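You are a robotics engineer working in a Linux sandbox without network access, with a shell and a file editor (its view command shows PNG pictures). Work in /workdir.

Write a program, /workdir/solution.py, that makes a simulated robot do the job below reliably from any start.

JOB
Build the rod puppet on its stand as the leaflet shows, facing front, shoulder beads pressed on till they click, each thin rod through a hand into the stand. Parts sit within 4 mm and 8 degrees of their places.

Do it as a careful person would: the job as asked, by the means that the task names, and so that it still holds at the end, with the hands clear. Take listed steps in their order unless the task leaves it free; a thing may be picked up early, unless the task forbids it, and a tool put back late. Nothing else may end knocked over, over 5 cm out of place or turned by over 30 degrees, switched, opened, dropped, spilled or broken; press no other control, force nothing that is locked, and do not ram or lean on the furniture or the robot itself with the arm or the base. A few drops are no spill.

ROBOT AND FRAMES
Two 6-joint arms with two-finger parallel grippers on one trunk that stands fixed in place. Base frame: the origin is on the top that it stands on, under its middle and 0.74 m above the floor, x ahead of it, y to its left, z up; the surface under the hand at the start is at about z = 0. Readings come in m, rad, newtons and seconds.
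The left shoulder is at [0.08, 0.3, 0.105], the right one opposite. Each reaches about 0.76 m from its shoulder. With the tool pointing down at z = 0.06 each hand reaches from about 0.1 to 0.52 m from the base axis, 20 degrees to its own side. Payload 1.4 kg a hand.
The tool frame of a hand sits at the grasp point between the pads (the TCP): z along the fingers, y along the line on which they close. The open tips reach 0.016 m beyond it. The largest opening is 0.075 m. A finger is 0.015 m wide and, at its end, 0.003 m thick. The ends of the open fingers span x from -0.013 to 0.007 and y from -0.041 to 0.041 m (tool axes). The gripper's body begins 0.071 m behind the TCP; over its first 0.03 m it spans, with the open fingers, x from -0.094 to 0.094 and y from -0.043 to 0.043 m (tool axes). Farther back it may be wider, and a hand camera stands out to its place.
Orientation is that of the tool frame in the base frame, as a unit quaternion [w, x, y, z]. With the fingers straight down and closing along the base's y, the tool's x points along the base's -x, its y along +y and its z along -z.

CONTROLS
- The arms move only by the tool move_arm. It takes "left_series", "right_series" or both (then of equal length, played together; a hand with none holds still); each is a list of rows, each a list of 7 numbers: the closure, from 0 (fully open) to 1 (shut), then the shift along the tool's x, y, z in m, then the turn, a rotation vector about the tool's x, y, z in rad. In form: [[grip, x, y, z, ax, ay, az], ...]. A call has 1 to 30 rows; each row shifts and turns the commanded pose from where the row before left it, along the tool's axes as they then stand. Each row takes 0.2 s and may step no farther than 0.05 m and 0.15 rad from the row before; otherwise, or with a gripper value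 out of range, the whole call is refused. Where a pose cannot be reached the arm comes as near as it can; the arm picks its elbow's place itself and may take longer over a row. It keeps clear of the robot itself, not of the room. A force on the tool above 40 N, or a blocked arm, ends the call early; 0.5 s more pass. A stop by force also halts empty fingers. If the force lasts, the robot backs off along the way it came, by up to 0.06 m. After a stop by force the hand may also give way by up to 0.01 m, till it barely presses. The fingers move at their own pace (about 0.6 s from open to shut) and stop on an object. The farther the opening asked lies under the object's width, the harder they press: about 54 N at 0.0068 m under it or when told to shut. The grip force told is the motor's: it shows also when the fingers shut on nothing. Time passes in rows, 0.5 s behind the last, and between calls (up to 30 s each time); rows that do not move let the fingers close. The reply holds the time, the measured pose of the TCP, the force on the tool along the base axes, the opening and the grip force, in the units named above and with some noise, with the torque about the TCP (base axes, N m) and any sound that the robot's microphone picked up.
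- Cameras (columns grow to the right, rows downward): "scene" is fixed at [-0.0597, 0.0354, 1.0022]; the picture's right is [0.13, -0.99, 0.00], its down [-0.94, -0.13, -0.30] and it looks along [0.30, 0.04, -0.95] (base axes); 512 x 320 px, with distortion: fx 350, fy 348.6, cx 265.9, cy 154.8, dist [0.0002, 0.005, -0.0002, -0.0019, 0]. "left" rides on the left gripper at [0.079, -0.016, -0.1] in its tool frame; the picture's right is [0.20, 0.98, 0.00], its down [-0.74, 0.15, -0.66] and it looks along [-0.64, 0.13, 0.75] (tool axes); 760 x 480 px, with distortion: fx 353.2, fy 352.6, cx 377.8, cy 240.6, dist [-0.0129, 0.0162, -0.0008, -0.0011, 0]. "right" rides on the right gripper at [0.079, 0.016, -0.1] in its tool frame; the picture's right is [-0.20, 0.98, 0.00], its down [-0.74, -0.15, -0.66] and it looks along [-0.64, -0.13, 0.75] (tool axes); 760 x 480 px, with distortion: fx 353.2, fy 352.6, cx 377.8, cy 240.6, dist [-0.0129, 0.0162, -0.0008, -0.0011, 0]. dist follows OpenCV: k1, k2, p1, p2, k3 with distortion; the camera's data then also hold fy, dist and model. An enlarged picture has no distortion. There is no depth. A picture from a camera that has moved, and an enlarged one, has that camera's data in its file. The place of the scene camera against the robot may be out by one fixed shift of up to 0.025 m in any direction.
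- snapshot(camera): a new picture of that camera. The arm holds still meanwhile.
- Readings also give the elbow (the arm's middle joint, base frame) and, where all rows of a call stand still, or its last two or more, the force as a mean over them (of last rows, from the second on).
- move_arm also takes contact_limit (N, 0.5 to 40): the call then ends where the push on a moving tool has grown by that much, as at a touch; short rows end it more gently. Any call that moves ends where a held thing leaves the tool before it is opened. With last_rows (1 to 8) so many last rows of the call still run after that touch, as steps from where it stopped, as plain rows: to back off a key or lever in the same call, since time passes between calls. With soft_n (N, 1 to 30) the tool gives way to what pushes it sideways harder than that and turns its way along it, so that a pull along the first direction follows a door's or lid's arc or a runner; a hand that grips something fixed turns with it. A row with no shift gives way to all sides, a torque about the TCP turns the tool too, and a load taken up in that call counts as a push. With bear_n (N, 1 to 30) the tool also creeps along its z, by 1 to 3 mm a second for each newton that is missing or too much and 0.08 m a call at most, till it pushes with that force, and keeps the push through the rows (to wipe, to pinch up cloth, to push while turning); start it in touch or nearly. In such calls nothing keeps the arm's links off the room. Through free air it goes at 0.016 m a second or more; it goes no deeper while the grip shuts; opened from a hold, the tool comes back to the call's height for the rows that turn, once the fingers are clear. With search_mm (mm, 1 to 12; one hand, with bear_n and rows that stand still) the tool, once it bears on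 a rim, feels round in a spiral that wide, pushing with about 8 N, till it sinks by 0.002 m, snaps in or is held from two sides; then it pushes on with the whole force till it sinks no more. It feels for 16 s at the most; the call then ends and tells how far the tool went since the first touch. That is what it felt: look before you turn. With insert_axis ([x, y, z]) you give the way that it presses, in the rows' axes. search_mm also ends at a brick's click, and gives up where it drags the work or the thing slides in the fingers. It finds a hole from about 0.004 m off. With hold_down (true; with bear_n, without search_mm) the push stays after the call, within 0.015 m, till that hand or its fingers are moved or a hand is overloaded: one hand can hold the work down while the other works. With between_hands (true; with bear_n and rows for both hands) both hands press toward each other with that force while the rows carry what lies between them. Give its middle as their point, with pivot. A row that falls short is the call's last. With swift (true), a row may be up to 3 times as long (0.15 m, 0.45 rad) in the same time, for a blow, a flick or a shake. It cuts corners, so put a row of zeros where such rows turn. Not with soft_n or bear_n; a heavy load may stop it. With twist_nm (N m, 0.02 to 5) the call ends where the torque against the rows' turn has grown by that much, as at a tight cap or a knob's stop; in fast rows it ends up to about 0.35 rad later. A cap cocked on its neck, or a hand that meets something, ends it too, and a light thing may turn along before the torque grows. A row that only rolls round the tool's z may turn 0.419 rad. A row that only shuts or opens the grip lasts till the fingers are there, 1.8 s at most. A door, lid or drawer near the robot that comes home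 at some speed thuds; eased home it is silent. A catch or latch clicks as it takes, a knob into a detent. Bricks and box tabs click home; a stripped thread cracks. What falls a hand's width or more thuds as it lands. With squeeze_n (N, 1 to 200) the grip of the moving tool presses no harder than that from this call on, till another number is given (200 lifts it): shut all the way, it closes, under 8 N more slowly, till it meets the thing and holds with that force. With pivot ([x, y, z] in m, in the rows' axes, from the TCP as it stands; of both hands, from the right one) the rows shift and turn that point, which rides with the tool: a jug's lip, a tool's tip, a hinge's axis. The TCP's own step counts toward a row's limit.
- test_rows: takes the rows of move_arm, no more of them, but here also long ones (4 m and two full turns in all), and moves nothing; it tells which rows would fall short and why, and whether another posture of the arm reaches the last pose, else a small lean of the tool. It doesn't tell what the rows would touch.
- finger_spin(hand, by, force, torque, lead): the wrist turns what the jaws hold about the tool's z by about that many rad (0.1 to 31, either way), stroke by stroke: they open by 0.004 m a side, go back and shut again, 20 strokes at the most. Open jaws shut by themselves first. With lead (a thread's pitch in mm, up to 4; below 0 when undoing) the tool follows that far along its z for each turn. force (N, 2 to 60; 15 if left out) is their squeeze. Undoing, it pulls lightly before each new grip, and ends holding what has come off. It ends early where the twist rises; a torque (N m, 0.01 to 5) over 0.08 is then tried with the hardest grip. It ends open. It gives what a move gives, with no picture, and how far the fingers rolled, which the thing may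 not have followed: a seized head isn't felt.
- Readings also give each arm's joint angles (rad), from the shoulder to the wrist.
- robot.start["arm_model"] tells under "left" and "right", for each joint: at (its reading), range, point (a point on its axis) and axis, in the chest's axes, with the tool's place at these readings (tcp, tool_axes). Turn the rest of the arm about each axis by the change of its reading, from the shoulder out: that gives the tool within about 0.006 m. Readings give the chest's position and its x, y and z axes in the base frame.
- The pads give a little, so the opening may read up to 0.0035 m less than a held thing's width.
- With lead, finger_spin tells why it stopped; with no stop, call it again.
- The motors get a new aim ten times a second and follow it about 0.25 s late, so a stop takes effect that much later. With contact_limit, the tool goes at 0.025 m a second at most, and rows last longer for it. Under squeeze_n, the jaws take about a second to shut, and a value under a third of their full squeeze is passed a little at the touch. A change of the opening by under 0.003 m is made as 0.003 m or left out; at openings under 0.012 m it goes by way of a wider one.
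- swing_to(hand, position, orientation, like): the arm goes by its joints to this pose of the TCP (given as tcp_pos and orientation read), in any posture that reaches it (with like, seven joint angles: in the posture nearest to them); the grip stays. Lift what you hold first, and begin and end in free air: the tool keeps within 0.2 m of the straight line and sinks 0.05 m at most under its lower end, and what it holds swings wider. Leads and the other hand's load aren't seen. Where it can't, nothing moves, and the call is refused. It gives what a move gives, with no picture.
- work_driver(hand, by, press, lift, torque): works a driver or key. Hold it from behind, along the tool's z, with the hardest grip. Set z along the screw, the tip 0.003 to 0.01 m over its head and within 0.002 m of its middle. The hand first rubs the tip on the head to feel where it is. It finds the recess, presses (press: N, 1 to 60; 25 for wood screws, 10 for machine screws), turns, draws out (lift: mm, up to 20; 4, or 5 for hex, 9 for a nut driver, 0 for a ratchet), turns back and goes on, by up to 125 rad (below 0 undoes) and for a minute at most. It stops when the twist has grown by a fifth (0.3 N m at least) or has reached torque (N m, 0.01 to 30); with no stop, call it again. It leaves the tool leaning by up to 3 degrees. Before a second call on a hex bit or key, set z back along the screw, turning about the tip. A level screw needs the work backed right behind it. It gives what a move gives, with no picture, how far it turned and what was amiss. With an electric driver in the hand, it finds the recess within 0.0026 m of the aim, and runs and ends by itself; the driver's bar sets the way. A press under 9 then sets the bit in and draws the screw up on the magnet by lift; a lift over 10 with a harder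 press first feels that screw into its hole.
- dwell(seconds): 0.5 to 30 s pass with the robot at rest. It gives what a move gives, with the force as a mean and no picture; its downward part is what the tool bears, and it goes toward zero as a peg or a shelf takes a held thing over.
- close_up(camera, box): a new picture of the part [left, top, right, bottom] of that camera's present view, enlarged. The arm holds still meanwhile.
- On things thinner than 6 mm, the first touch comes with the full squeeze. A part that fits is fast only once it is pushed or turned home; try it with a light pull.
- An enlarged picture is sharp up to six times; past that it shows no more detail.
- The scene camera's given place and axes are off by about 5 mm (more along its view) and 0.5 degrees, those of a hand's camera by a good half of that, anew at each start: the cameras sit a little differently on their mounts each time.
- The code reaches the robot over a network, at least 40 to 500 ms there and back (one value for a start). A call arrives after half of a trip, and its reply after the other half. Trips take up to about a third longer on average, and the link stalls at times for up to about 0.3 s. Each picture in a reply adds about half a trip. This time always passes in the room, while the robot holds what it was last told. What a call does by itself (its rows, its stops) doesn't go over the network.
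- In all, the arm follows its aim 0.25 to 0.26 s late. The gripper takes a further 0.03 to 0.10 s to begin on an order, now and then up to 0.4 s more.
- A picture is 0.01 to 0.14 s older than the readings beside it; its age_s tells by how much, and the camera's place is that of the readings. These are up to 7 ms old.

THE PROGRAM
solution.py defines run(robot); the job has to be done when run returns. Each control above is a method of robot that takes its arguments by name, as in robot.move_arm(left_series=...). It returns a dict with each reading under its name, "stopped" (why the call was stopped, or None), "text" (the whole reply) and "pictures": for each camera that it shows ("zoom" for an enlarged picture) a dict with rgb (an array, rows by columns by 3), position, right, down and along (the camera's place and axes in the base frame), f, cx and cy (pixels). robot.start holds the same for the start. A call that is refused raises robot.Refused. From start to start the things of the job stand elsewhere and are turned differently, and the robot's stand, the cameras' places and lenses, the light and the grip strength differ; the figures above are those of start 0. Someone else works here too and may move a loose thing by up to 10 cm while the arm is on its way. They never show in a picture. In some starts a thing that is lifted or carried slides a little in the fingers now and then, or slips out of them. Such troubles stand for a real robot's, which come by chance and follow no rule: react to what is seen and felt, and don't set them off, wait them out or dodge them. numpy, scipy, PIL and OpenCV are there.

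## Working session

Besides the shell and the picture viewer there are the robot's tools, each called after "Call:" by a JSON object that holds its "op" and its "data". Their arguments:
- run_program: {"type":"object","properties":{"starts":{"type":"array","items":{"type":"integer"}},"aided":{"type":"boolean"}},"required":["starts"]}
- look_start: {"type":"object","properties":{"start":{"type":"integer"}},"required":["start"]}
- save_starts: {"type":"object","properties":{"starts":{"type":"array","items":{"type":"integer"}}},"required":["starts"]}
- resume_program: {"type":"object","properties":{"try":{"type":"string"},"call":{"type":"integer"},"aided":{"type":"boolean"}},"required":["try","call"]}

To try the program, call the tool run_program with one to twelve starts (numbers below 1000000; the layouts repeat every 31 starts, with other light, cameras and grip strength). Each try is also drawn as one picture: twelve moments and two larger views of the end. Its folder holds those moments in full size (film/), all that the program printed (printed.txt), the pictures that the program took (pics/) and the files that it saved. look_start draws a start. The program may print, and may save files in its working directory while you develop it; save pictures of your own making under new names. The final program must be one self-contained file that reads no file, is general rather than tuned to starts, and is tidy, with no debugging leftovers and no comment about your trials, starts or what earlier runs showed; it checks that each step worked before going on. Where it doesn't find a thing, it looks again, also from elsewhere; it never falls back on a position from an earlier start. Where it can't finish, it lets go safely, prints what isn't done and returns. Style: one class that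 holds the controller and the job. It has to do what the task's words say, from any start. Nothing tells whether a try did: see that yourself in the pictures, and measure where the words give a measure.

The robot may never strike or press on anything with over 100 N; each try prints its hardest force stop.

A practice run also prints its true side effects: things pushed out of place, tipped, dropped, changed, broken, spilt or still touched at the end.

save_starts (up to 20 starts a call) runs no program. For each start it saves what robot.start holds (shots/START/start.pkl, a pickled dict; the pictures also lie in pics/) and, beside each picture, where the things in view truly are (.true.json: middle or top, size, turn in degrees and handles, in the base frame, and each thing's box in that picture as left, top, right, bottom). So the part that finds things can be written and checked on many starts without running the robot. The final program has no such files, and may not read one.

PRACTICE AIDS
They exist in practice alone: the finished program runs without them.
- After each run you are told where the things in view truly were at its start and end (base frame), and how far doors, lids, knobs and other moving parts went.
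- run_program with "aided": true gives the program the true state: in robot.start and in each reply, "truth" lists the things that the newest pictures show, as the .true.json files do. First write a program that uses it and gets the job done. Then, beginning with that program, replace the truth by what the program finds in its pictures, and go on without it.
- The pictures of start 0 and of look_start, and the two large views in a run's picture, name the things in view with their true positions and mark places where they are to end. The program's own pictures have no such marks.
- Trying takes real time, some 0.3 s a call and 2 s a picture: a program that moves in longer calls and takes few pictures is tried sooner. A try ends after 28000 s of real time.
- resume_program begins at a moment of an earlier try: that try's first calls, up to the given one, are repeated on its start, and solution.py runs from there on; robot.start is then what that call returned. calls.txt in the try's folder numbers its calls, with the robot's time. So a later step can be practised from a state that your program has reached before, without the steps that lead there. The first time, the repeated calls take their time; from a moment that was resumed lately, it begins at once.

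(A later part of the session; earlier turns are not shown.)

View /workdir/tmp/m.jpg

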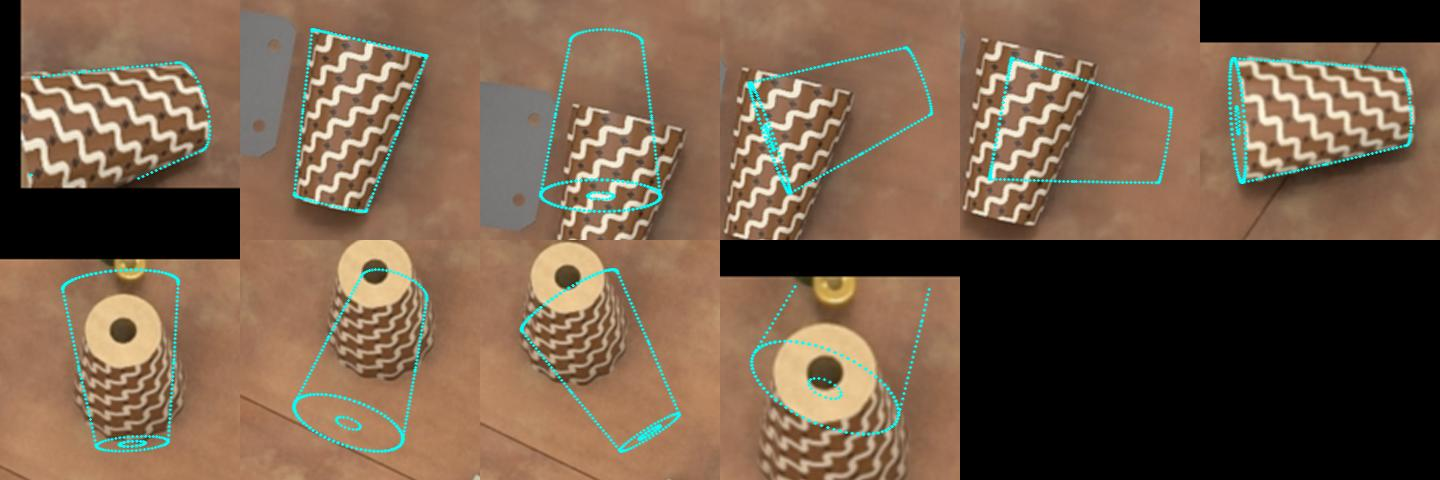

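```bash
cd /workdir; ls; ls src tools tmp | head -120; cat tmp/exp.py; wc -l src/*.py
```

```text
pics
runs
shots
solution.py
src
start0
tmp
tools
src:
a_geometry.py
b_parts.py
c_fitting.py
d_table.py
e_finding.py
f_arm.py
g_planning.py
h_choosing.py
k_job.py

tmp:
D.pkl
P0.pkl
P1.pkl
a.png
a.py
a.txt
all.pkl
b.png
b.py
b.txt
b_guess.py
c.png
c.py
cases.pkl
e.py
e1.py
e2.py
e3.py
e4.py
err0.pkl
err13.pkl
err8.pkl
exp.py
exp_faults.py
exp_selfcol.py
final.py
fr.pkl
fr.py
g0.pkl
g13.pkl
h0.pkl
h10.pkl
h13.pkl
h3.pkl
h8.pkl
k.py
l.py
loc0.pkl
loc13.pkl
loc8.pkl
m.jpg
m.png
m0.py
m1.py
m2.py
m3.py
m4.py
m5.py
m6.py
m7.py
o.txt
o0
o1
o2
own.py
own2.py
p1.txt
p2.txt
pl.py
pr.py
pr2.py
press.pkl
q.py
resume.txt
rolls.pkl
sc.py
sc2.py
sc3.py
self.pkl
self2.pkl
self3.pkl
selfa.py
shade0.pkl
sim.pkl
sk.py
src_016
src_017
src_019
src_020
src_022
src_023
src_024
survey0.pkl
survey1.pkl
survey10.pkl
survey13.pkl
survey2.pkl
survey3.pkl
survey4.pkl
survey5.pkl
survey6.pkl
survey7.pkl
survey8.pkl
survey9.pkl
t.py
t1.py
t2.py
t3.py
t4.py
t5.py
things0.pkl
things1.pkl
things10.pkl
things13.pkl
things2.pkl
things3.pkl
things4.pkl
things5.pkl
import os
K=int(os.getcwd().split('start')[1].split('_')[0])
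FAULTS={0:{'skirt':'tip','sash':'lift','first bead':'tip'},1:{'sash':'tip','collar':'over','crown':'tip'},2:{'main rod':'mid','sash':'over','red arm':'back'},
        3:{'red arm':'lift','blue arm':'mid','crown':'lift'},5:{'first bead':'over','head':'tip','second thin rod':'mid'}}
def inject(F):
    def drop(arm):
        c=arm.closure;log('INJECT drop');b.open_to(arm,min(arm.width+14,75));b.open_to(arm,0)
    _m=PuppetBuilder.mount
    def mount(s,arm,name):
        how=F.pop(name,None)
        if how: log('INJECT',name,how)
        if how=='lift': drop(arm)
        if how=='back': return s.put_back(arm)
        if how in('tip','mid'):
            th=arm.held;done=False
            for spot in s.free_spots('crown'):
                for yaw in np.radians(np.arange(0,360,30)):
                    fr=shift(35*UP)@spot@upright(0,0,yaw)@pose(rotation(unit(s.chance.normal(size=3)*[1,1,0])*(0.9 if how=='tip' else 0.3)))
                    q=joints_for(arm,fr@invert(arm.grip))
                    if s.free_room([spot[:2,3]])[0]>50 and joint_room(q)>0.1 and arm_clearance(arm,q[None],75,s.obstacles(arm),20)>15:
                        s.travel(arm,q);done=True;break
                if done: break
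            drop(arm)
        if how=='over':
            _e=s.engage
            def eng(*a):
                del s.engage;drop(arm);s.check_grip(arm)
            s.engage=eng
        return _m(s,arm,name)
    PuppetBuilder.mount=mount
try:
    b.look_around()
    if K in FAULTS: inject(FAULTS[K])
    b.build();b.clear_hands();b.robot.snapshot(camera='scene');print('done');log('END',report(b,True))
except Exception as e:
    log('ERROR',[(f.name,f.lineno) for f in traceback.extract_tb(e.__traceback__)],repr(e));print(b.built[-1:],repr(e))
pickle.dump(S.plays,open('plays.pkl','wb'));pickle.dump(S.truths,open('truths.pkl','wb'))
   282 src/a_geometry.py
   131 src/b_parts.py
   208 src/c_fitting.py
   112 src/d_table.py
   124 src/e_finding.py
   134 src/f_arm.py
   155 src/g_planning.py
   137 src/h_choosing.py
  1094 src/k_job.py
  2377 total
```

```bash
cd /workdir; cat src/k_job.py | sed -n 1,560p
```

```text
# ---------------------------------------------------------------- the job

# High postures of the left arm, close to its base, from which its camera overlooks the table.
LOOKOUTS = np.array([(-0.38, -0.5, 1.7, 1.45, 0, 0), (-0.65, -0.3, 1.7, 1.4, 0.5, 1.8), (-0.7, -0.3, 1.6, 1.45, 0.1, 0.7),
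                     (-0.2, -0.5, 1.7, 1.4, 0.3, -1.8), (-0.1, -0.5, 1.7, 1.4, -0.3, -1.9), (-0.4, -0.3, 1.5, 1.4, -0.4, -1.7),
                     (-0.7, -0.3, 1.6, 1.4, -0.3, -1.6)])
FOLDED = np.array([0, -0.6, 1.75, 1.45, 0, 0])
LOOSE_PARTS = ["skirt", "torso", "head", "crown", "sash", "collar", "first bead", "second bead"]
COLUMN = ("main rod", "skirt", "sash", "collar")
DETOUR = 3


class Setback(Exception):
    """A step did not work as it should."""


class NoWay(Setback):
    """An arm cannot get where it should; it has not moved."""


class Missing(Setback):
    """A thing is not where it was taken to be."""

    def __init__(self, thing, trouble):
        super().__init__(f"the {thing.kind} {trouble}")
        self.thing = thing


def turned_to(frame, yaw):
    """A nearly upright frame, spun about its own axis to face this way."""
    return frame @ upright(0, 0, yaw - yaw_of(frame))


def spiral(count):
    """The count-th of some level offsets that spread out evenly from zero."""
    return np.sqrt(max(count, 0)) * np.array([np.cos(2.4 * count), np.sin(2.4 * count), 0])


def entry_height(name):
    """How far above its seat a part first meets the puppet."""
    return 108 if STEPS[name].kind == "thin rod" else STEPS[name].depth


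def plan_of(cost, arm, name, grip, start, spot=None, turn=None):
    """A way to take the named thing: to fit it, to stand it on a spot, or to turn a part with it."""
    return Record(cost=cost, arm=arm, name=name, grip=grip, start=start, spot=spot, turn=turn)


class PuppetBuilder:
    def __init__(self, robot):
        self.robot = robot
        self.body = [Record(shape=form, pose=np.eye(4)) for form in (MAST, PLATES)]
        self.things, self.last_seen, self.room, self.balance = {}, {}, list(self.body), {}
        self.chart, self.chance = np.zeros(MAP_SIZE, np.float32), np.random.default_rng(0)
        self.stored, self.lifted, self.built = set(HOLDER_OF), set(), []
        self.arms = [Record(side=side, footing=np.eye(4), offsets=np.zeros(6), calibration=np.zeros(18), mount_spread=4,
                            sightings=[], closure=0.0, held=None, hover=0, width=WIDEST, bias=np.zeros(6),
                            shunned=[], daring=0, attempts=0)
                     for side in SIDES]
        self.clicked = False
        self.take_readings(robot.start)
        for arm in self.arms:
            arm.lens = pinhole(robot.start["pictures"][arm.side])
            arm.mount = arm.given_mount = invert(arm.tool) @ arm.lens.pose
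            arm.command, arm.lookouts = arm.joints, LOOKOUTS * np.where([1, 0, 0, 0, 1, 1], SIDES[arm.side], 1)
            arm.rest = arm.lookouts[0]
            arm.turret = Record(shape=TURRET, pose=shift(arm_base(arm.side) * [1, 1, 0]))
        self.scene = self.view_of("scene", robot.start["pictures"]["scene"])
        self.scene.error = 0.5

    # ------------------------------------------------------------ moving

    def take_readings(self, reply):
        for arm in self.arms:
            w, x, y, z = reply[arm.side + "_orientation"]
            tool = pose(Rotation.from_quat([x, y, z, w]).as_matrix(), 1000 * np.array(reply[arm.side + "_tcp_pos"]))
            arm.joints, arm.opening = solve_joints(arm.side, tool), 1000 * reply[arm.side + "_opening"]
            self.correct(arm, np.zeros(3))
        self.clicked |= any(sound in reply["text"].partition("heard:")[2] for sound in ("snap", "click"))
        return reply

    def other(self, arm):
        return self.arms[arm is self.arms[0]]

    def play(self, arm, postures, slack=0.12):
        """Commands the postures in turn, each in as few rows as will do."""
        path = np.array([arm.command, *postures])
        tools = link_frames(arm.side, path)[3]
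        steps = np.array([to_step(invert(a) @ b) for a, b in zip(tools, tools[1:])])
        splits = 1 + np.maximum(length(steps[:, :3]) / 48, length(steps[:, 3:]) / 0.145).astype(int)
        path = [joints for a, b, count in zip(path, path[1:], splits) for joints in np.linspace(a, b, count + 1)[1:]]
        for first in range(0, len(path), 30):
            part = np.array([arm.command, *path[first:first + 30]])
            tools = link_frames(arm.side, part)[3]
            rows = [[arm.closure, *(to_step(invert(a) @ b) / [1000, 1000, 1000, 1, 1, 1]).tolist()]
                    for a, b in zip(tools, tools[1:])]
            reply = self.take_readings(self.robot.move_arm(**{arm.side + "_series": rows}))
            arm.command = part[-1]
            if reply["stopped"] or "out of reach" in reply["text"] or np.abs(arm.command - arm.joints).max() > slack:
                arm.command = arm.joints
                arm.shunned.append(arm.joints)
                raise Setback(f"the {arm.side} arm was stopped")

    def regain(self, arm, q):
        """Commands a posture close by outright. The rows build on the last command, which may have strayed."""
        tool, sign = link_frames(arm.side, q)[3], SIDES[arm.side]
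        x, y, z, w = Rotation.from_matrix(tool[:3, :3]).as_quat()
        like = np.array([-sign * q[0], q[1], 0, q[2], q[3], sign * q[4] + np.pi / 2, -sign * q[5]])
        with contextlib.suppress(self.robot.Refused):
            self.take_readings(self.robot.swing_to(hand=arm.side, position=(tool[:3, 3] / 1000).tolist(),
                                                   orientation=[w, x, y, z], like=like.tolist()))
            arm.command, arm.bias = q, np.zeros(6)

    def sweep(self, arm, corners, stride=45):
        """Moves by the joints through the postures, easing in and out."""
        corners = np.array([arm.command, *corners])
        far = np.r_[0, np.cumsum(length(np.diff(corners, axis=0) * np.maximum(JOINT_LEVER, 330)))]
        count = int(np.ceil(far[-1] / stride)) + 4
        paces = np.minimum(np.minimum(np.arange(count) + 1, count - np.arange(count)) / 4, 1)
        self.play(arm, [[np.interp(there, far, angles) for angles in corners.T]
                        for there in np.cumsum([*paces, 0]) / paces.sum() * far[-1]])

    def glide(self, arm, tool, pace=5.0, learning=0.3):
        """Moves the tool on a straight line, leading each joint by the lag that its friction causes."""
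        start, step = arm.joints, to_step(invert(arm.tool) @ tool)
        shares = np.linspace(0, 1, 2 + int(max(length(step[:3]), 150 * length(step[3:])) / pace))
        path = joints_for(arm, np.array([arm.tool @ from_step(step * share) for share in shares]))
        if joint_room(path).min() < min(-0.02, joint_room(start) - 0.005):
            raise NoWay(f"the {arm.side} arm does not reach that far")
        change = path[-1] - start
        path += np.outer(shares, sparing_change(arm, change, arm.grip[:3, 3] if arm.held else PAD) - change)
        lag, friction = joint_lags(arm, path[-1])
        speeds = np.diff(path, axis=0) * (np.ptp(path, axis=0) > 0.001)
        leads = lag + np.sign(speeds) * friction
        commands = path[1:] + leads + 0.19 * np.clip(speeds, -0.02, 0.02)
        self.play(arm, [start + (lag + 3 * leads[0]) / 4, *commands, commands[-1]])
        arm.bias = arm.bias + learning * np.clip(path[-1] - arm.joints, -0.008, 0.008) * (speeds[-1] != 0)

    def around(self, *left_out):
        return self.room + [thing for thing in self.things.values() if all(thing is not other for other in left_out)]

    def obstacles(self, arm, *left_out):
        other = self.other(arm)
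        return self.around(arm.held, *left_out) + [other.turret] + arm_things(other, other.joints, other.opening)

    def travel(self, arm, goal, also=()):
        """Takes an arm to a posture by a way that keeps clear of everything."""
        things = self.obstacles(arm) + list(also)
        load = apply(arm.grip, thing_balls(arm.held)) if arm.held else ()

        def gap_of(joints, enough):
            return arm_clearance(arm, joints, arm.opening, things, enough, load)

        way = find_way(arm.joints, goal, gap_of, 28) or find_way(arm.joints, goal, gap_of, 13)
        if not way:
            raise NoWay(f"the {arm.side} arm finds no clear way")
        self.regain(arm, arm.joints + joint_lags(arm, arm.joints)[0] - arm.bias)
        (lag, friction), arm.hover = joint_lags(arm, goal), 0
        self.sweep(arm, [*way[:-1], goal + lag + friction * np.tanh((goal - [arm.joints, *way][-2]) / 0.02)])
        arm.hover = arm.tool[2, 3]

    def visit(self, choices, also=()):
        """Takes an arm to the best of some postures (merit, arm, joints) that it can get to. Gives that arm, or None."""
        for _, arm, joints in sorted(choices, key=lambda choice: -choice[0])[:5]:
            with contextlib.suppress(Setback):
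                self.travel(arm, joints, also)
                return arm
        return None

    def withdraw(self, arm):
        """Draws a hand straight up to the height from which it went down."""
        low = arm.tool
        for rise in np.arange(arm.hover - low[2, 3], 5, -25)[::-1]:
            self.glide(arm, shift(rise * UP) @ low, learning=0)

    def park_both(self):
        """Takes both arms to their places of rest, whichever can go first."""
        for arm in self.arms + self.arms[:1]:
            with contextlib.suppress(NoWay):
                if np.abs(arm.joints - arm.rest).max() > 0.05:
                    self.travel(arm, arm.rest)

    def open_to(self, arm, opening):
        arm.closure = float(np.clip(1 - opening / WIDEST, 0, 1))
        self.play(arm, [arm.joints + joint_lags(arm, arm.joints)[0]] * 3)

    # ------------------------------------------------------------ seeing

    def view_of(self, camera, picture):
        view = pinhole(picture)
        view.camera, view.postures = camera, [(arm.joints, arm.opening) for arm in self.arms]
        view.balance = self.balance[camera] if camera in self.balance else table_colour([view])
        return view

    def add_robot(self, view):
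        """Notes in a view what the robot itself hides."""
        view.robot = list(self.body)
        for arm, posture in zip(self.arms, view.postures):
            view.robot += arm_things(arm, *posture)
            if arm.side == view.camera:
                view.robot[-1].pose = view.pose @ invert(arm.mount)
        grid = pixel_grid(view, 8)
        hidden = hit_things(view.robot, view.pose[:3, 3], sight_lines(view, grid).reshape(-1, 3))[2] >= 0
        view.unhidden = 1 - hidden.reshape(grid.shape[:2]).astype(np.float32)
        return view

    def locate(self, arm, view):
        """Places a hand camera's view by the table's grain where that shows, else by the arm's joints."""
        view.pose = tool_at(arm, view.joints) @ arm.mount
        view.located = locate_view(view, self.chart, (8, 3) if len(arm.sightings) > 6 else (70, 10, 3))
        view.error = 0.3 if view.located else 1.2
        if view.located:
            view.sighting = Record(**{**vars(view), "rgb": None})
            arm.sightings.append(view.sighting)
            calibrate(arm)
            self.trim(arm, view)

    def trim(self, arm, view):
        """Takes out what is left of the tool's error near a located view, as far as that view can be trusted."""
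        tool = invert(arm.mount)[:3, 3]
        slopes = view.pose[:3, :3] @ np.c_[np.eye(3), np.cross(np.eye(3), tool).T]
        trust = np.linalg.inv(np.eye(3) + slopes @ view.doubt @ slopes.T / 0.4 ** 2)
        self.correct(arm, trust @ (apply(view.pose, tool) - tool_at(arm, view.joints)[:3, 3]))

    def correct(self, arm, error):
        """Notes that an arm, with its load, lies this far from where it was taken to be."""
        arm.footing = shift(error) @ arm.footing
        arm.tool = tool_at(arm, arm.joints)
        if arm.held:
            arm.held.pose = arm.tool @ arm.grip

    def snapshot(self, arm):
        view = self.view_of(arm.side, self.robot.snapshot(camera=arm.side)["pictures"][arm.side])
        view.joints = arm.joints
        self.locate(arm, view)
        return self.add_robot(view)

    def enlarge(self, view, pixel, zoom):
        half = np.array(view.size) / zoom / 2
        pixel = np.clip(pixel, half, view.size - half)
        reply = self.robot.close_up(camera=view.camera, box=[int(round(v)) for v in (*(pixel - half), *(pixel + half))])
        part = self.view_of(view.camera, reply["pictures"]["zoom"])
        part.pose, part.error = view.pose, view.error
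        return self.add_robot(part)

    def scan_table(self):
        """Enlarged views of the scene camera that together cover the table before the robot."""
        self.scene.rgb = self.robot.snapshot(camera="scene")["pictures"]["scene"]["rgb"]
        zoom = np.clip(1.2 * length(self.scene.pose[:3, 3] - (300, 0, 0)) / self.scene.f, 2, 6)
        grid = pixel_grid(self.scene, 2)
        near = (np.abs(on_level(self.scene, grid)[..., :2] - TABLE_MIDDLE) < TABLE_REACH).all(-1)
        pixels = grid[ndimage.binary_opening(near & (likeness(self.scene, grid, TABLE) > 0.3))]
        tile = 0.96 * np.array(self.scene.size) / zoom
        tiles, counts = np.unique((pixels - pixels.min(0)) // tile, axis=0, return_counts=True)
        return [self.enlarge(self.scene, pixels.min(0) + (index + 0.5) * tile, zoom)
                for index in tiles[counts * 4 > 0.06 * tile.prod()]]

    def level_scene(self):
        """Corrects the scene camera's tilt and height, so that the hands' views agree best with its map."""
        given = self.scene.pose
        sightings = [(s, s.pose, on_level(s, s.pixels), project(self.scene, s.places))
                     for arm in self.arms for s in arm.sightings]

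        def errors(change):
            tilt = rotation([change[0] / 1000, change[1] / 1000, 0])
            self.scene.pose, gaps = pose(tilt @ given[:3, :3], given[:3, 3] + change[2] * UP), [change / 10]
            for sighting, first, places, pixels in sightings:
                sighting.places = on_level(self.scene, pixels)
                sighting.pose = shift((sighting.places - places).mean(0)) @ first
                gaps.append(np.arcsinh(solve_view(sighting, sighting.pose, 30).ravel() / 0.4))
            return np.concatenate(gaps + [calibrate(arm) for arm in self.arms if arm.sightings])

        change = np.zeros(3)
        for _ in range(2):
            gaps = errors(change)
            change -= np.linalg.lstsq(np.array([errors(change + step) - gaps for step in 2 * np.eye(3)]).T / 2, gaps)[0]
        errors(change)

    def survey(self):
        """Raises both arms, maps the table and calibrates the arms against that map. Gives the views."""
        for arm in self.arms:
            self.sweep(arm, [arm.joints - [0, 0.6, 0, 0, 0, 0]])
            self.regain(arm, arm.joints)
            self.sweep(arm, arm.lookouts[:1])
< truncated lines 285-313 >
...   if min(len(arm.sightings) for arm in self.arms) < 3:
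            raise Setback("a hand's camera does not find its place on the table")
        return [self.add_robot(view) for view in tiles + [view for _, view in views]]

    def outlook(self, camera, postures, point, reach):
        """What an enlarged picture of a point's surroundings would be like, with the arms in these postures."""
        robot = [part for arm, joints in zip(self.arms, postures) for part in arm_things(arm, joints, arm.opening)]
        view = Record(**{**vars(self.scene), "robot": robot})
        for arm, joints in zip(self.arms, postures):
            if arm.side == camera:
                vars(view).update(vars(arm.lens), camera=camera, error=1.2, pose=tool_at(arm, joints) @ arm.mount)
        zoom = np.clip(view.size[1] / (2 * reach) * length(point - view.pose[:3, 3]) / view.f, 1.5, 6)
        half = np.array(view.size) / zoom / 2
        pixel = np.clip(project(view, point), half, view.size - half)
        return Record(**{**vars(view), "f": view.f * zoom, "centre": (view.centre - pixel + half) * zoom,
                         "order": (view, pixel, zoom)})

    def observe(self, spots, reach, wanted, scouts, also=()):
        """Enlarged views that show some spots (thing, point, radius) well enough. The scouts may move to get them."""
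        others, views, known = self.around(), [], np.zeros((len(spots), 3, 3))
        point = np.mean([at for _, at, _ in spots], 0)

        def option(camera, joints=None):
            postures = [joints if arm.side == camera and joints is not None else arm.joints for arm in self.arms]
            view = self.outlook(camera, postures, point, reach)
            gain = np.array([edge_knowledge(thing, view, others, at, radius) for thing, at, radius in spots])
            return Record(order=view.order, gain=gain)

        def take(choice):
            views.append(self.enlarge(*choice.order))
            known[:] += choice.gain

        for choice in sorted(map(option, [*SIDES, "scene"]), key=lambda choice: vagueness(choice.gain)):
            if vagueness(known) > 0.6 * wanted and vagueness(known + choice.gain) < 0.88 * vagueness(known):
                take(choice)
        for _ in range(2):
            if vagueness(known) < wanted:
                break
            choices = [(-vagueness(known + option(arm.side, joints).gain) - 0.01 * length(joints - arm.joints), arm, joints)
                       for arm in scouts
                       for joints in viewpoints(arm, point, self.obstacles(arm) + list(also), 0.7, self.chance)[:120:2 * len(scouts)]]
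            if scout := self.visit(choices):
                take(option(scout.side))
        return views

    # ------------------------------------------------------------ finding

    def free_room(self, places):
        """How far places on the table lie from everything known, and from the border of the working area."""
        points = np.c_[np.reshape(places, (-1, 2)), np.full(len(places), 10)]
        things = self.around() + [arm.turret for arm in self.arms]
        gaps = np.min([gap_to_shape(thing.shape, apply(invert(thing.pose), points)) for thing in things], 0)
        if "stand" not in self.things:
            return np.minimum(gaps, 400 - length(points[:, :2] - TABLE_MIDDLE))
        local = apply(invert(self.things["stand"].pose), points)[:, :2]
        return np.minimum(gaps, np.minimum(local - WORK_LOW, WORK_HIGH - local).min(1))

    def find(self, name, views):
        """Looks for a thing in the views and notes it. Gives the likeliest fit, good enough or not.

        A part that has been lifted may have fallen over, or back into its holder. Such a part, and one that seems
        to be far from where it was last seen, had better be seen from close by."""
        kind, others, best = STEPS[name].kind if name in STEPS else name, self.around(), None
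        enough, places = 0.22 if name in STEPS else 0.4, []

        def strayed(frame):
            middle = apply(frame, SHAPES[kind].middle)
            return length((middle - self.last_seen.get(name, middle))[:2]) > 130

        if HOLDER_OF.get(name) in self.things:
            places.append(self.slot_of(name))
        for rest in ways_of_resting(name, name in self.lifted):
            frames = likely_poses(kind, rest, views)
            rooms = self.free_room([apply(frame, SHAPES[kind].middle)[:2] for frame in frames])
            for far in (False, True):
                free = [frame for frame, room in zip(frames, rooms) if room > 5 and strayed(frame) == far]
                places += free[:4 if name in STEPS else 10]
        for frame in places:
            trial = try_pose(kind, frame, views, others, self.stored)
            close = max(scale_at(view, middle_of(trial)) for view in views) > 1.6
            trial.trust = trial.merit * (1 if close else (1 - 0.4 * strayed(frame)) * (0.45 if name in self.lifted else 1))
            best = trial if not best or trial.trust > best.trust else best
            if best.trust > enough + (0.3 if name in self.lifted else 0.12):
                break
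        if best and best.trust > enough:
            self.things[name], parts = best, contents(best, self.stored)
            self.things.update(parts)
            fit(list(parts.values()), best_views(views, middle_of(best), 6), self.around())
            if name in HOLDER_OF and is_upright(best.pose):
                self.stored.add(name)
        return best

    def lay_out_room(self, views):
        """Finds the stand, notes what is fixed around it, and picks a place of rest for each arm."""
        for arm in self.arms:
            arm.turret.pose = arm.footing @ arm.turret.pose
        left, right = (arm.turret.pose[:3, 3] for arm in self.arms)
        for part in self.body:
            part.pose = pose(swing((0, 1, 0), left - right), (left + right) / 2) @ shift((-60, 0, 0))
        self.seek(["stand"], views)
        stand = self.things["stand"].pose
        self.room += [Record(shape=shape([], [solid]), pose=stand) for solid in SURROUNDINGS]
        self.room.append(thing_at("leaflet", stand @ shift(LEAFLET_FOOT)))
        for arm in self.arms:
            postures = FOLDED + np.outer(np.linspace(-1.3, 1.3, 27), np.eye(6)[0])
            far = np.minimum(length(tool_at(arm, postures)[:, :2, 3] - stand[:2, 3]), 280)
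            gaps = arm_clearance(arm, postures, WIDEST, self.room, 50)
            arm.rest = postures[np.argmax(far + 10 * gaps - 60 * np.abs(postures[:, 0] - 0.7 * SIDES[arm.side]))]

    def explore(self, views, hunches):
        """New views, from high up, of the places of the hunches, or else of what the views so far show least."""
        points = np.array(list(itertools.product(range(-210, 700, 30), range(-690, 700, 30), [10])), float)
        near = np.min([length(points - arm_base(side)) for side in SIDES], 0) < 560
        points = np.array(hunches) if hunches else points[near & (self.free_room(points[:, :2]) > 10)]
        others = self.around()

        def shown(view):
            lines = points - view.pose[:3, 3]
            free = hit_things(others + view.robot, view.pose[:3, 3], unit(lines))[0] > length(lines)
            return free * inside(view, project(view, points), 15) * np.minimum(view.f / length(lines), 1.2) ** 2

        need = np.exp(-sum(map(shown, views), np.zeros(len(points))))
        tallest = 70 if "main rod" in self.things else 180
        unknown = [Record(shape=shape([], [box((rear, 900), (-900, 900), (0, top), GREY)]), pose=np.eye(4))
                   for rear, top in ((130, tallest), (-400, 70))]
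        choices = []
        for point in self.chance.choice(points, 6, p=need / need.sum()):
            arm = self.arms[int(point[1] < self.chance.normal(0, 150))]
            for joints in viewpoints(arm, point, self.obstacles(arm) + unknown, 3, self.chance)[:60:3]:
                view = self.outlook(arm.side, [joints if a is arm else a.joints for a in self.arms], point, 100).order[0]
                choices.append((need @ shown(view), arm, joints))
        if not (arm := self.visit(choices, unknown)):
            return []
        view = self.snapshot(arm)
        if view.located:
            extend_map(self.chart, view, 0.6)
        return [view] + [self.enlarge(view, project(view, hunch), 2) for hunch in hunches]

    def seek(self, names, views):
        """Finds the things, looking closer and from elsewhere for as long as some are missing."""
        checked = []
        for turn in range(14):
            fits = {name: self.find(name, views) for name in names}
            names = [name for name in names if name not in self.things]
            if not names:
                return
            hunches = [middle_of(fits[name]) for name in names if fits[name] and fits[name].merit > 0.08]
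            hunches += [self.last_seen[name] * [1, 1, 0] + 15 * UP for name in names if name in self.last_seen]
            hunches = [hunch for hunch in hunches if turn % 3 < 2 and sum(length(hunch - c) < 20 for c in checked) < 2]
            checked += hunches[:1]
            views += self.explore(views, hunches[:1])
        raise Setback("not found: " + ", ".join(names))

    def face_torso(self, views):
        """Settles which side of the torso is its front."""
        torso = self.things["torso"]
        mark, middle = chest_mark(torso, views, self.around()), middle_of(torso)

        def merit(arm, joints):
            line = (tool_at(arm, joints) @ arm.mount)[:3, 3] - middle
            free = hit_things(self.obstacles(arm, torso), middle, unit([line]))[0][0] > length(line)
            return free * min(abs(unit(line) @ torso.pose[:3, 0]), 0.8) - length(line) / 2000

        for _ in range(6):
            if abs(mark) > 1.2:
                break
            if scout := self.visit([(merit(arm, joints), arm, joints) for arm in self.arms
                                    for joints in viewpoints(arm, middle, self.obstacles(arm), 1, self.chance)[:60]]):
                view = self.snapshot(scout)
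                view = self.enlarge(view, project(view, middle), 2.5)
                align(view, [torso], self.around())
                mark += chest_mark(torso, [view], self.around())
        if mark < 0:
            torso.pose = torso.pose @ upright(0, 0, np.pi)

    def forget(self, thing):
        """Strikes a thing from what is known. A holder and the parts in it go together."""
        names = {name for name, known in self.things.items() if known is thing}
        for holder, parts in HOLDERS.items():
            group = {holder} | self.stored & set(parts)
            names |= group if names & group else set()
        self.last_seen.update({name: middle_of(self.things.pop(name)) for name in names})
        self.built = [name for name in self.built if name not in names]

    def look_in_seat(self, name):
        """Sees whether a part that has left the fingers has ended up on the puppet."""
        self.things[name] = thing_at(STEPS[name].kind, self.seat_of(name))
        self.built.append(name)
        try:
            self.check_seat(name)
        except Missing as missing:
            self.forget(missing.thing)

    def take_stock(self):
        """Looks whether the loose things are still where they were, and finds those that are not."""
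        scene = self.add_robot(self.view_of("scene", self.robot.snapshot(camera="scene")["pictures"]["scene"]))
        scene.pose, scene.error = self.scene.pose, self.scene.error
        names = [name for name in [*HOLDERS, *LOOSE_PARTS, *ROD_HOLES, *POSTS] if name not in [*self.stored, *self.built]]
        for thing in [self.things[name] for name in names if name in self.things]:
            if bare_share(thing, scene, self.around()) > 0.5:
                view, others = self.enlarge(scene, project(scene, middle_of(thing)), 3.5), self.around(thing)
                if bare_share(thing, view, others) > 0.5 and try_pose(thing.kind, thing.pose, [view], others).merit < 0.15:
                    self.forget(thing)
        for name in self.lifted - set(self.things):
            if length((self.last_seen[name] - self.seat_of(name)[:3, 3])[:2]) < 50:
                self.look_in_seat(name)
        if missing := [name for name in names if name not in self.things]:
            views = self.scan_table() + [self.snapshot(arm) for arm in self.arms]
            self.seek(missing, views)
            if "torso" in missing:
                self.face_torso(views)
        self.park_both()

    # ------------------------------------------------------------ planning

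    def slot_of(self, name):
        """The pose in which its holder bears a part."""
        return self.things[HOLDER_OF[name]].pose @ shift(HOLDERS[HOLDER_OF[name]][name])

    def seat_of(self, name):
        """The pose in which a part sits when it is home. Until the collar is on, the arms go by the torso's heading."""
        step, stand = STEPS[name], self.things["stand"].pose
        frame, yaw = self.things[step.parent].pose @ shift(step.seat), yaw_of(stand)
        if name in HAND_HOLES:
            facing = stand if "collar" in self.built else turned_to(stand, yaw_of(frame))
            x, y, _ = apply(facing, HAND_HOLES[name]) - frame[:3, 3]
            yaw = np.arctan2(y, x) - np.arctan2(HAND_RING[1] * np.sign(step.seat[1]), HAND_RING[0])
        return turned_to(frame, yaw)

    def fitting_strokes(self, arm, name, grips, stride=15):
        """For each grip: the cost of fitting a part with it, the part's yaw, and how far above its seat to let go."""
        step, seat, others = STEPS[name], self.seat_of(name), self.obstacles(arm, self.things[name])
        turns = [0] if step.kind in ROUND else np.arange(-45 + stride, 106 - stride, stride) if name in POSTS else np.arange(-180, 180, stride)
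        turns = np.radians(turns) * (np.sign(step.seat[1]) or 1)
        drops = np.array([0, 3, 6, 10, 16, 24] if step.depth > 80 else [0])
        options = [best_strokes(arm, step.kind, [seat @ upright(0, 0, turn, drop) for turn in turns], grips,
                                entry_height(name) + HOVER - drop, others) for drop in drops]
        extra = np.add.outer(0.4 * drops, 2.5 * (turns != 0) + 0.5 * np.abs(turns))
        costs = np.concatenate([option.costs for option in options]) + extra.reshape(-1, 1) + grips.cost
        poses = np.concatenate([option.poses for option in options])[costs.argmin(0), np.arange(len(grips))]
        return Record(costs=costs.min(0), drops=drops[costs.argmin(0) // len(turns)], yaws=list(map(yaw_of, poses)))

    def table_strokes(self, arm, thing, frames, grips):
        return best_strokes(arm, thing.kind, frames, grips, approach_height(thing.kind), self.obstacles(arm, thing))

    def free_spots(self, name):
        """Poses in which a part could rest freely on the table, mostly within both arms' reach. An upright part stays so."""
        thing, places = self.things[name], self.chance.uniform((120, -450), (520, 450), (600, 2))
```

```bash
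cd /workdir; sed -n 280,316p src/k_job.py; echo ......; sed -n 560,830p src/k_job.py
```

```text
        """Raises both arms, maps the table and calibrates the arms against that map. Gives the views."""
        for arm in self.arms:
            self.sweep(arm, [arm.joints - [0, 0.6, 0, 0, 0, 0]])
            self.regain(arm, arm.joints)
            self.sweep(arm, arm.lookouts[:1])
        tiles, views = self.scan_table(), []
        self.balance["scene"] = table_colour(tiles)
        for tile in tiles:
            tile.balance = self.balance["scene"]
            extend_map(self.chart, tile, 0.3)
        for arm in self.arms:
            seen = []
            for lookout in np.roll(arm.lookouts, -1, 0):
                self.sweep(arm, [lookout])
                seen.append(self.snapshot(arm))
            self.balance[arm.side] = table_colour(seen)
            mount = find_fingertips(seen, arm.given_mount, arm.opening)
            if mount is not None:
                arm.given_mount, arm.mount_spread = mount, 0.1
            views += [(arm, view) for view in seen]
        self.level_scene()
        self.chart[:] = 0
        for tile in tiles:
            tile.pose = self.scene.pose
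            extend_map(self.chart, tile, 0.3)
        views.sort(key=lambda entry: -len(entry[1].pixels) * entry[1].located)
        for arm, view in 2 * views:
            view.balance = self.balance[arm.side]
            if view.located:
                arm.sightings = [s for s in arm.sightings if s is not view.sighting]
            self.locate(arm, view)
            if view.located:
                extend_map(self.chart, view, 0.6)
        if min(len(arm.sightings) for arm in self.arms) < 3:
            raise Setback("a hand's camera does not find its place on the table")
        return [self.add_robot(view) for view in tiles + [view for _, view in views]]

......
        thing, places = self.things[name], self.chance.uniform((120, -450), (520, 450), (600, 2))
        spans = np.array([length(places - arm_base(side)[:2]) for side in SIDES])
        merit = np.minimum(self.free_room(places), 90) - 0.2 * np.maximum(spans.max(0) - 400, 0)
        merit[(self.free_room(places) < max(thing.shape.radius, 50)) | (spans.min(0) < 170)] = -np.inf
        spots = [thing.pose[:2, 3]] if thing.pose[2, 3] < 3 and is_upright(thing.pose) else []
        while len(spots) < 12 and np.isfinite(merit.max()):
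            spots.append(places[merit.argmax()])
            merit[length(places - spots[-1]) < 60] = -np.inf
        rests = ways_of_resting(name, not is_upright(thing.pose))
        return np.array([upright(*spot, yaw) @ rest for spot in spots for rest in rests
                         for yaw in np.radians(np.arange(0, 360, 360 if thing.kind in ROUND and is_upright(rest) else 30))])

    def plan(self, name):
        """How to take a part for fitting or, where that would be awkward, how to make it easier first."""
        thing, plans = self.things[name], []
        grips = grips_of(thing.kind, is_upright(thing.pose), leaning=any(arm.daring for arm in self.arms))
        takes = [self.table_strokes(arm, thing, [thing.pose], grips) for arm in self.arms]
        fits = [2 * self.fitting_strokes(arm, name, grips).costs for arm in self.arms]
        for arm, take, costs in zip(self.arms, takes, fits):
            k = np.argmin(take.costs[0] + costs)
            plans.append(plan_of(take.costs[0, k] + costs[k], arm, name, grips[k], take.poses[0, k]))

        def costs_from(frames):
            options = [(arm, np.argsort(costs)[:40 if name in POSTS else 12], costs) for arm, costs in zip(self.arms, fits)]
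            return DETOUR + np.min([(self.table_strokes(arm, thing, frames, grips[good]).costs + costs[good]).min(1)
                                    for arm, good, costs in options], 0)

        def costs_with_torso_at(frames):
            heading, costs = yaw_of(self.things["torso"].pose), []
            for frame in frames:
                self.note_heading("torso", yaw_of(frame))
                costs.append(np.min([take.costs[0] + 2 * self.fitting_strokes(arm, name, grips).costs
                                     for arm, take in zip(self.arms, takes)]))
            self.note_heading("torso", heading)
            return DETOUR + np.array(costs)

        least = min(plan.cost for plan in plans)
        if least > np.min(fits) + 3 + DETOUR:
            if name not in self.stored:
                plans += self.moving_plans(name, grips, takes, costs_from)
            elif name in POSTS:
                plans += self.turning_plans(name, thing.pose, (np.pi, -np.pi), costs_from)
        if least > 6 + DETOUR and STEPS[name].parent == "torso":
            plans += self.turning_plans("torso", self.things["torso"].pose, (1.1, -1.1), costs_with_torso_at)
        return self.cheapest(plans, f"no arm can take the {name}")

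    def moving_plans(self, name, grips, takes, onward):
        """Plans to put a part elsewhere on the table, given the strokes that take it and the onward costs of its poses."""
        thing, spots, plans = self.things[name], self.free_spots(name), []
        rest = onward(spots)
        spots, rest = spots[np.argsort(rest)[:24]], np.sort(rest)[:24]
        for arm, take in zip(self.arms, takes):
            good = np.argsort(take.costs[0] + grips.cost)[:8 if thing.kind in ROUND else 60]
            put = self.table_strokes(arm, thing, spots, grips[good])
            costs = take.costs[0, good] + grips.cost[good] + put.costs + rest[:, None]
            m, k = np.unravel_index(costs.argmin(), costs.shape)
            plans.append(plan_of(costs[m, k], arm, name, grips[good[k]], take.poses[0, good[k]], spot=put.poses[m, k]))
        return plans

    def turning_plans(self, name, seat, ways_round, onward):
        """Plans to turn a part on its seat, by a bead if it bears one, as far as pays given the onward costs of its poses."""
        part, plans = self.things[name], []
        beads = [n for n in self.built if STEPS[n].kind == "bead" and STEPS[n].parent == name]
        for whole in ways_round:
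            turns = np.linspace(0, whole, 2 + int(abs(whole) / 0.3))
            moves = np.array([seat @ upright(0, 0, turn) @ invert(part.pose) for turn in turns])
            rest = onward(moves @ part.pose)
            for arm, handle in itertools.product(self.arms, beads or [name]):
                thing = self.things[handle]
                grips, rise = grips_of(thing.kind, lifting=False), approach_height(thing.kind) + (part.pose - seat)[2, 3]
                strokes = best_strokes(arm, thing.kind, moves @ thing.pose, grips, rise, self.obstacles(arm, thing))
                costs = (np.maximum.accumulate(strokes.costs) + grips.cost + rest[:, None])[1:]
                m, k = np.unravel_index(costs.argmin(), costs.shape)
                start = invert(moves[0]) @ strokes.poses[0, k]
                turn = Record(name=name, path=moves[1:m + 2] @ start, heading=yaw_of(part.pose) + turns[m + 1])
                plans.append(plan_of(costs[m, k], arm, handle, grips[k], start, turn=turn))
        return plans

    def plan_turn(self, name):
        """How to take a fitted part so as to right it and turn it towards its proper heading."""
        part, seat = self.things[name], self.seat_of(name)
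        angle = 0 if part.kind in ROUND else yaw_of(invert(part.pose) @ seat)
        ways_round = [angle, angle - 2 * np.pi * np.sign(angle)][:1 + (abs(angle) > 2.4)]

        def onward(frames):
            left = np.abs([yaw_of(invert(frame) @ seat) for frame in frames]) * (part.kind not in ROUND)
            return 4 * left + 3 * (left > 0.01)

        plans = self.turning_plans(name, turned_to(seat, yaw_of(part.pose)), ways_round, onward)
        return self.cheapest(plans, f"no arm can turn the {name}")

    def cheapest(self, plans, trouble):
        """The best of the plans. Where none will do, later plans may leave smaller margins."""
        plan = min(plans, key=lambda plan: plan.cost)
        if np.isinf(plan.cost):
            for arm in self.arms:
                arm.daring = min(arm.daring + 4, 12)
            raise Setback(trouble)
        return plan

    # ------------------------------------------------------------ handling

    def inspect(self, arm, thing, spot, slide):
        """Sees with the hand's own camera, unless others hide it, exactly where a thing is that has a spot below the hand."""
        point, others, trials = apply(thing.pose, spot), self.around(thing), []
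        view = self.snapshot(arm)
        views = [self.enlarge(view, project(view, point), 1.8)]
        if len(visible_edges(thing, views[0], others).points) < 20:
            return
        about, tip = invert(thing.pose) @ shift(point), 0.05 if thing.pose[2, 3] < 3 else 0.7
        for wider in (1, 2.5):
            shifts = wider * np.hypot((slide, slide, 0), view.error)
            seen = thing_at(thing.kind, thing.pose, doubt_of(shifts, (tip, tip, 2 + slide * wider), about))
            fit([seen], views, others)
            seen.merit = seen.support * colour_match(seen, views, others) - 0.02 * (wider - 1)
            trials.append(seen)
            if seen.merit > 0.5:
                break
        seen = max(trials, key=lambda trial: trial.merit)
        if seen.merit < 0.15:
            arm.shunned.append(arm.joints)
            raise Missing(thing, "is not where it was")
        error = (point - apply(seen.pose, spot)) * UP
        thing.pose = shift(error) @ seen.pose
        self.correct(arm, error)

    def pick(self, plan):
        """Closes a hand on a part."""
        thing, arm, tool = self.things[plan.name], plan.arm, plan.grip.tool
        thing.pose, pads = plan.start, apply(tool, PAD)
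        arm.width = plan.grip.width
        self.open_to(arm, opening_for(arm, arm.width))
        self.travel(arm, joints_for(arm, shift(approach_height(thing.kind) * UP) @ thing.pose @ tool))
        self.inspect(arm, thing, pads, 2.5)
        self.glide(arm, shift(0.7 * approach_height(thing.kind) * UP) @ thing.pose @ tool, 8)
        self.glide(arm, shift(8 * UP) @ thing.pose @ tool, 8)
        self.inspect(arm, thing, pads, 1)
        for allowed in (1.1, 1.1, 2, 2.5, 3):
            self.glide(arm, thing.pose @ tool, 3)
            if length((arm.tool - thing.pose @ tool)[:3, 3]) < allowed:
                break
        else:
            arm.shunned.append(arm.joints)
            raise Setback(f"the {arm.side} hand does not get to the {plan.name}")
        self.open_to(arm, 0)
        if not max(arm.width - 7, 2) < arm.opening < arm.width + 5:
            raise Missing(thing, "is not between the fingers")
        grip = invert(arm.tool) @ thing.pose @ shift(pads)
        squared = swing(grip[:3, 2], grip[:3, 2] * [1, 0, 1]) @ grip[:3, :3]
        arm.held, arm.attempts = thing, 0
        arm.grip = arm.first_grip = pose(squared, grip[:3, 3] * [1, 0, 1]) @ shift(-pads)

    def lift(self, arm):
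        low = arm.tool
        for rise in (12, 24, approach_height(arm.held.kind)):
            self.glide(arm, shift(rise * UP) @ low, learning=0)
        self.check_grip(arm)

    def check_grip(self, arm):
        if arm.opening < max(arm.width - 12, 2):
            thing, arm.held = arm.held, None
            raise Missing(thing, "has slipped out of the fingers")

    def fit_held(self, arm, views, slide, partners=()):
        """Fits the held thing, and those it is to meet, to the views, allowing that it has slid in the fingers."""
        thing, movers, pads = arm.held, [*partners, arm.held], invert(arm.grip) @ shift(PAD)
        thing.pose = arm.tool @ pose(arm.first_grip[:3, :3], PAD) @ shift(-pads[:3, 3])
        priors, results, shown = [(mover.pose, mover.doubt) for mover in movers], [], 1
        for slip, swivel, price in ((0, 1.5, 0), (3, 6, 0.05), (8, 15, 0.1)):
            for mover, prior in zip(movers, priors):
                mover.pose, mover.doubt = prior
            thing.doubt = (doubt_of((slide + slip, slide, slide + slip), (0.7, swivel, 0.7), pads)
                           + doubt_of(0, (0, 0, 3 + swivel)))
            fit(movers, views, self.around())
            shown = max(shown, thing.shown)
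            thing.support *= min(1.4 * thing.shown / shown, 1)
            results.append((thing.support - price, slip, [dict(vars(mover)) for mover in movers]))
            if results[-1][0] > (0.45 if slip else 0.75):
                break
        _, slid, states = max(results, key=lambda result: result[0])
        for mover, state in zip(movers, states):
            vars(mover).update(state)
        if thing.support < 0.2:
            raise Setback(f"the {thing.kind} is not seen in the hand")
        if slid:
            arm.first_grip = invert(arm.tool) @ thing.pose

    def look_at_load(self, arm):
        self.check_grip(arm)
        outlook = self.outlook(arm.side, [a.joints for a in self.arms], apply(arm.tool, PAD) - 15 * UP, 60)
        self.fit_held(arm, [self.enlarge(*outlook.order)], 1.5)
        arm.grip = invert(arm.tool) @ arm.held.pose

    def carry(self, arm, frame, height, pace=5.0, learning=0.3):
        """Moves the held thing to a height on a frame's axis. Gives where its foot then is in that frame."""
        self.glide(arm, frame @ shift(height * UP) @ invert(arm.grip), pace, learning)
        self.check_grip(arm)
        return apply(invert(frame), arm.held.pose[:3, 3])

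    def let_go(self, arm, rise):
        arm.held, low = None, arm.tool
        self.open_to(arm, opening_for(arm, arm.width))
        self.glide(arm, shift(min(rise, 15) * UP) @ low)
        self.glide(arm, shift(rise * UP) @ low, 10)

    def set_down(self, arm, spot):
        """Sets the held thing down on the table."""
        thing, height = arm.held, approach_height(arm.held.kind)
        self.travel(arm, joints_for(arm, shift(height * UP) @ spot @ invert(arm.grip)))
        self.snapshot(arm)
        self.look_at_load(arm)
        self.carry(arm, shift(6 * UP) @ spot, 0, 8)
        self.carry(arm, shift(-2 * UP) @ spot, 0, 2.5, 0)
        thing.pose = shift((thing.pose - spot)[:3, 3] * [1, 1, 0]) @ spot
        self.let_go(arm, height)
        self.inspect(arm, thing, thing.shape.middle, 2.5)

    def put_back(self, arm):
        """Puts the held part into its holder or, if it has none, stands it on the table."""
        thing, grips = arm.held, present_grips(arm)
        name = next(name for name, known in self.things.items() if known is thing)
        strokes = self.table_strokes(arm, thing, self.slot_of(name) @ SPINS if name in HOLDER_OF else self.free_spots(name), grips)
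        options = [Record(cost=cost, spot=spot) for cost, spot in zip((strokes.costs + grips.cost).flat, strokes.poses.reshape(-1, 4, 4))]
        spot = self.cheapest(options, f"the {name} cannot be put back").spot
        if name not in HOLDER_OF:
            return self.set_down(arm, spot)
        holder, depth = HOLDER_OF[name], 12 if name in POSTS else 20
        self.travel(arm, joints_for(arm, shift((depth + HOVER) * UP) @ spot @ invert(arm.grip)))
        self.lower(arm, self.engage(arm, holder, HOLDERS[holder][name] + depth * UP, yaw_of(spot), depth), depth)
        thing.pose = spot
        self.stored.add(name)
        self.let_go(arm, depth + HOVER)

    def note_heading(self, name, yaw):
        """Notes that a part sits in its place with this heading; what it bears has turned with it."""
        thing = self.things[name]
        change, thing.pose = yaw - yaw_of(thing.pose), turned_to(self.seat_of(name), yaw)
        for child in self.built:
            if STEPS[child].parent == name:
                self.note_heading(child, yaw_of(self.things[child].pose) + change)

    def try_fitted(self, name, views, frame, doubt):
        """A part of the puppet as the views show it near a pose, with its merit."""
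        riders = [self.things[n] for n in self.built if STEPS[n].parent == name == "torso"]
        seen = thing_at("beaded torso" if len(riders) == 4 else STEPS[name].kind, frame, doubt)
        others = self.around(self.things[name], *riders)
        fit([seen], views, others)
        seen.merit = seen.support * colour_match(seen, views, others)
        return seen

    def line_up(self, name, views):
        """Shifts the views to suit the stand or a fitted part. Sees how far that part, and what bears it, has turned."""
        thing = self.things[name]
        if name in POSTS:
            self.line_up("torso", views)
        if name in STEPS and thing.kind not in ROUND:
            for view in views:
                align(view, [self.things[n] for n in self.built if n in (*COLUMN, STEPS[name].parent)], self.around())
            seen = self.try_fitted(name, views, thing.pose, doubt_of((1, 1, 0.5), (1, 1, 10)))
            if seen.support > 0.3 and seen.doubt[5, 5] < 0.04 ** 2:
                self.note_heading(name, yaw_of(seen.pose))
        for view in views:
            align(view, [thing], self.around())

    def measure(self, arm, name, mouth, depth, wanted):
        """Sees the held thing against the mouth (a point of the named thing) that it is to enter. Gives the frame there."""
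        parent, thing = self.things[name], arm.held
        path = joints_for(arm, np.array([shift(-down * UP) @ arm.tool for down in np.linspace(0, depth + HOVER, 4)]))
        swept = [part for joints in path[joint_room(path) > -0.5] for part in arm_things(arm, joints, WIDEST)]
        spots = [(parent, apply(parent.pose, mouth), 18), (thing, thing.pose[:3, 3], foot_radius(thing.kind) + 16)]
        views = self.observe(spots, 55, wanted, [self.other(arm)], swept)
```

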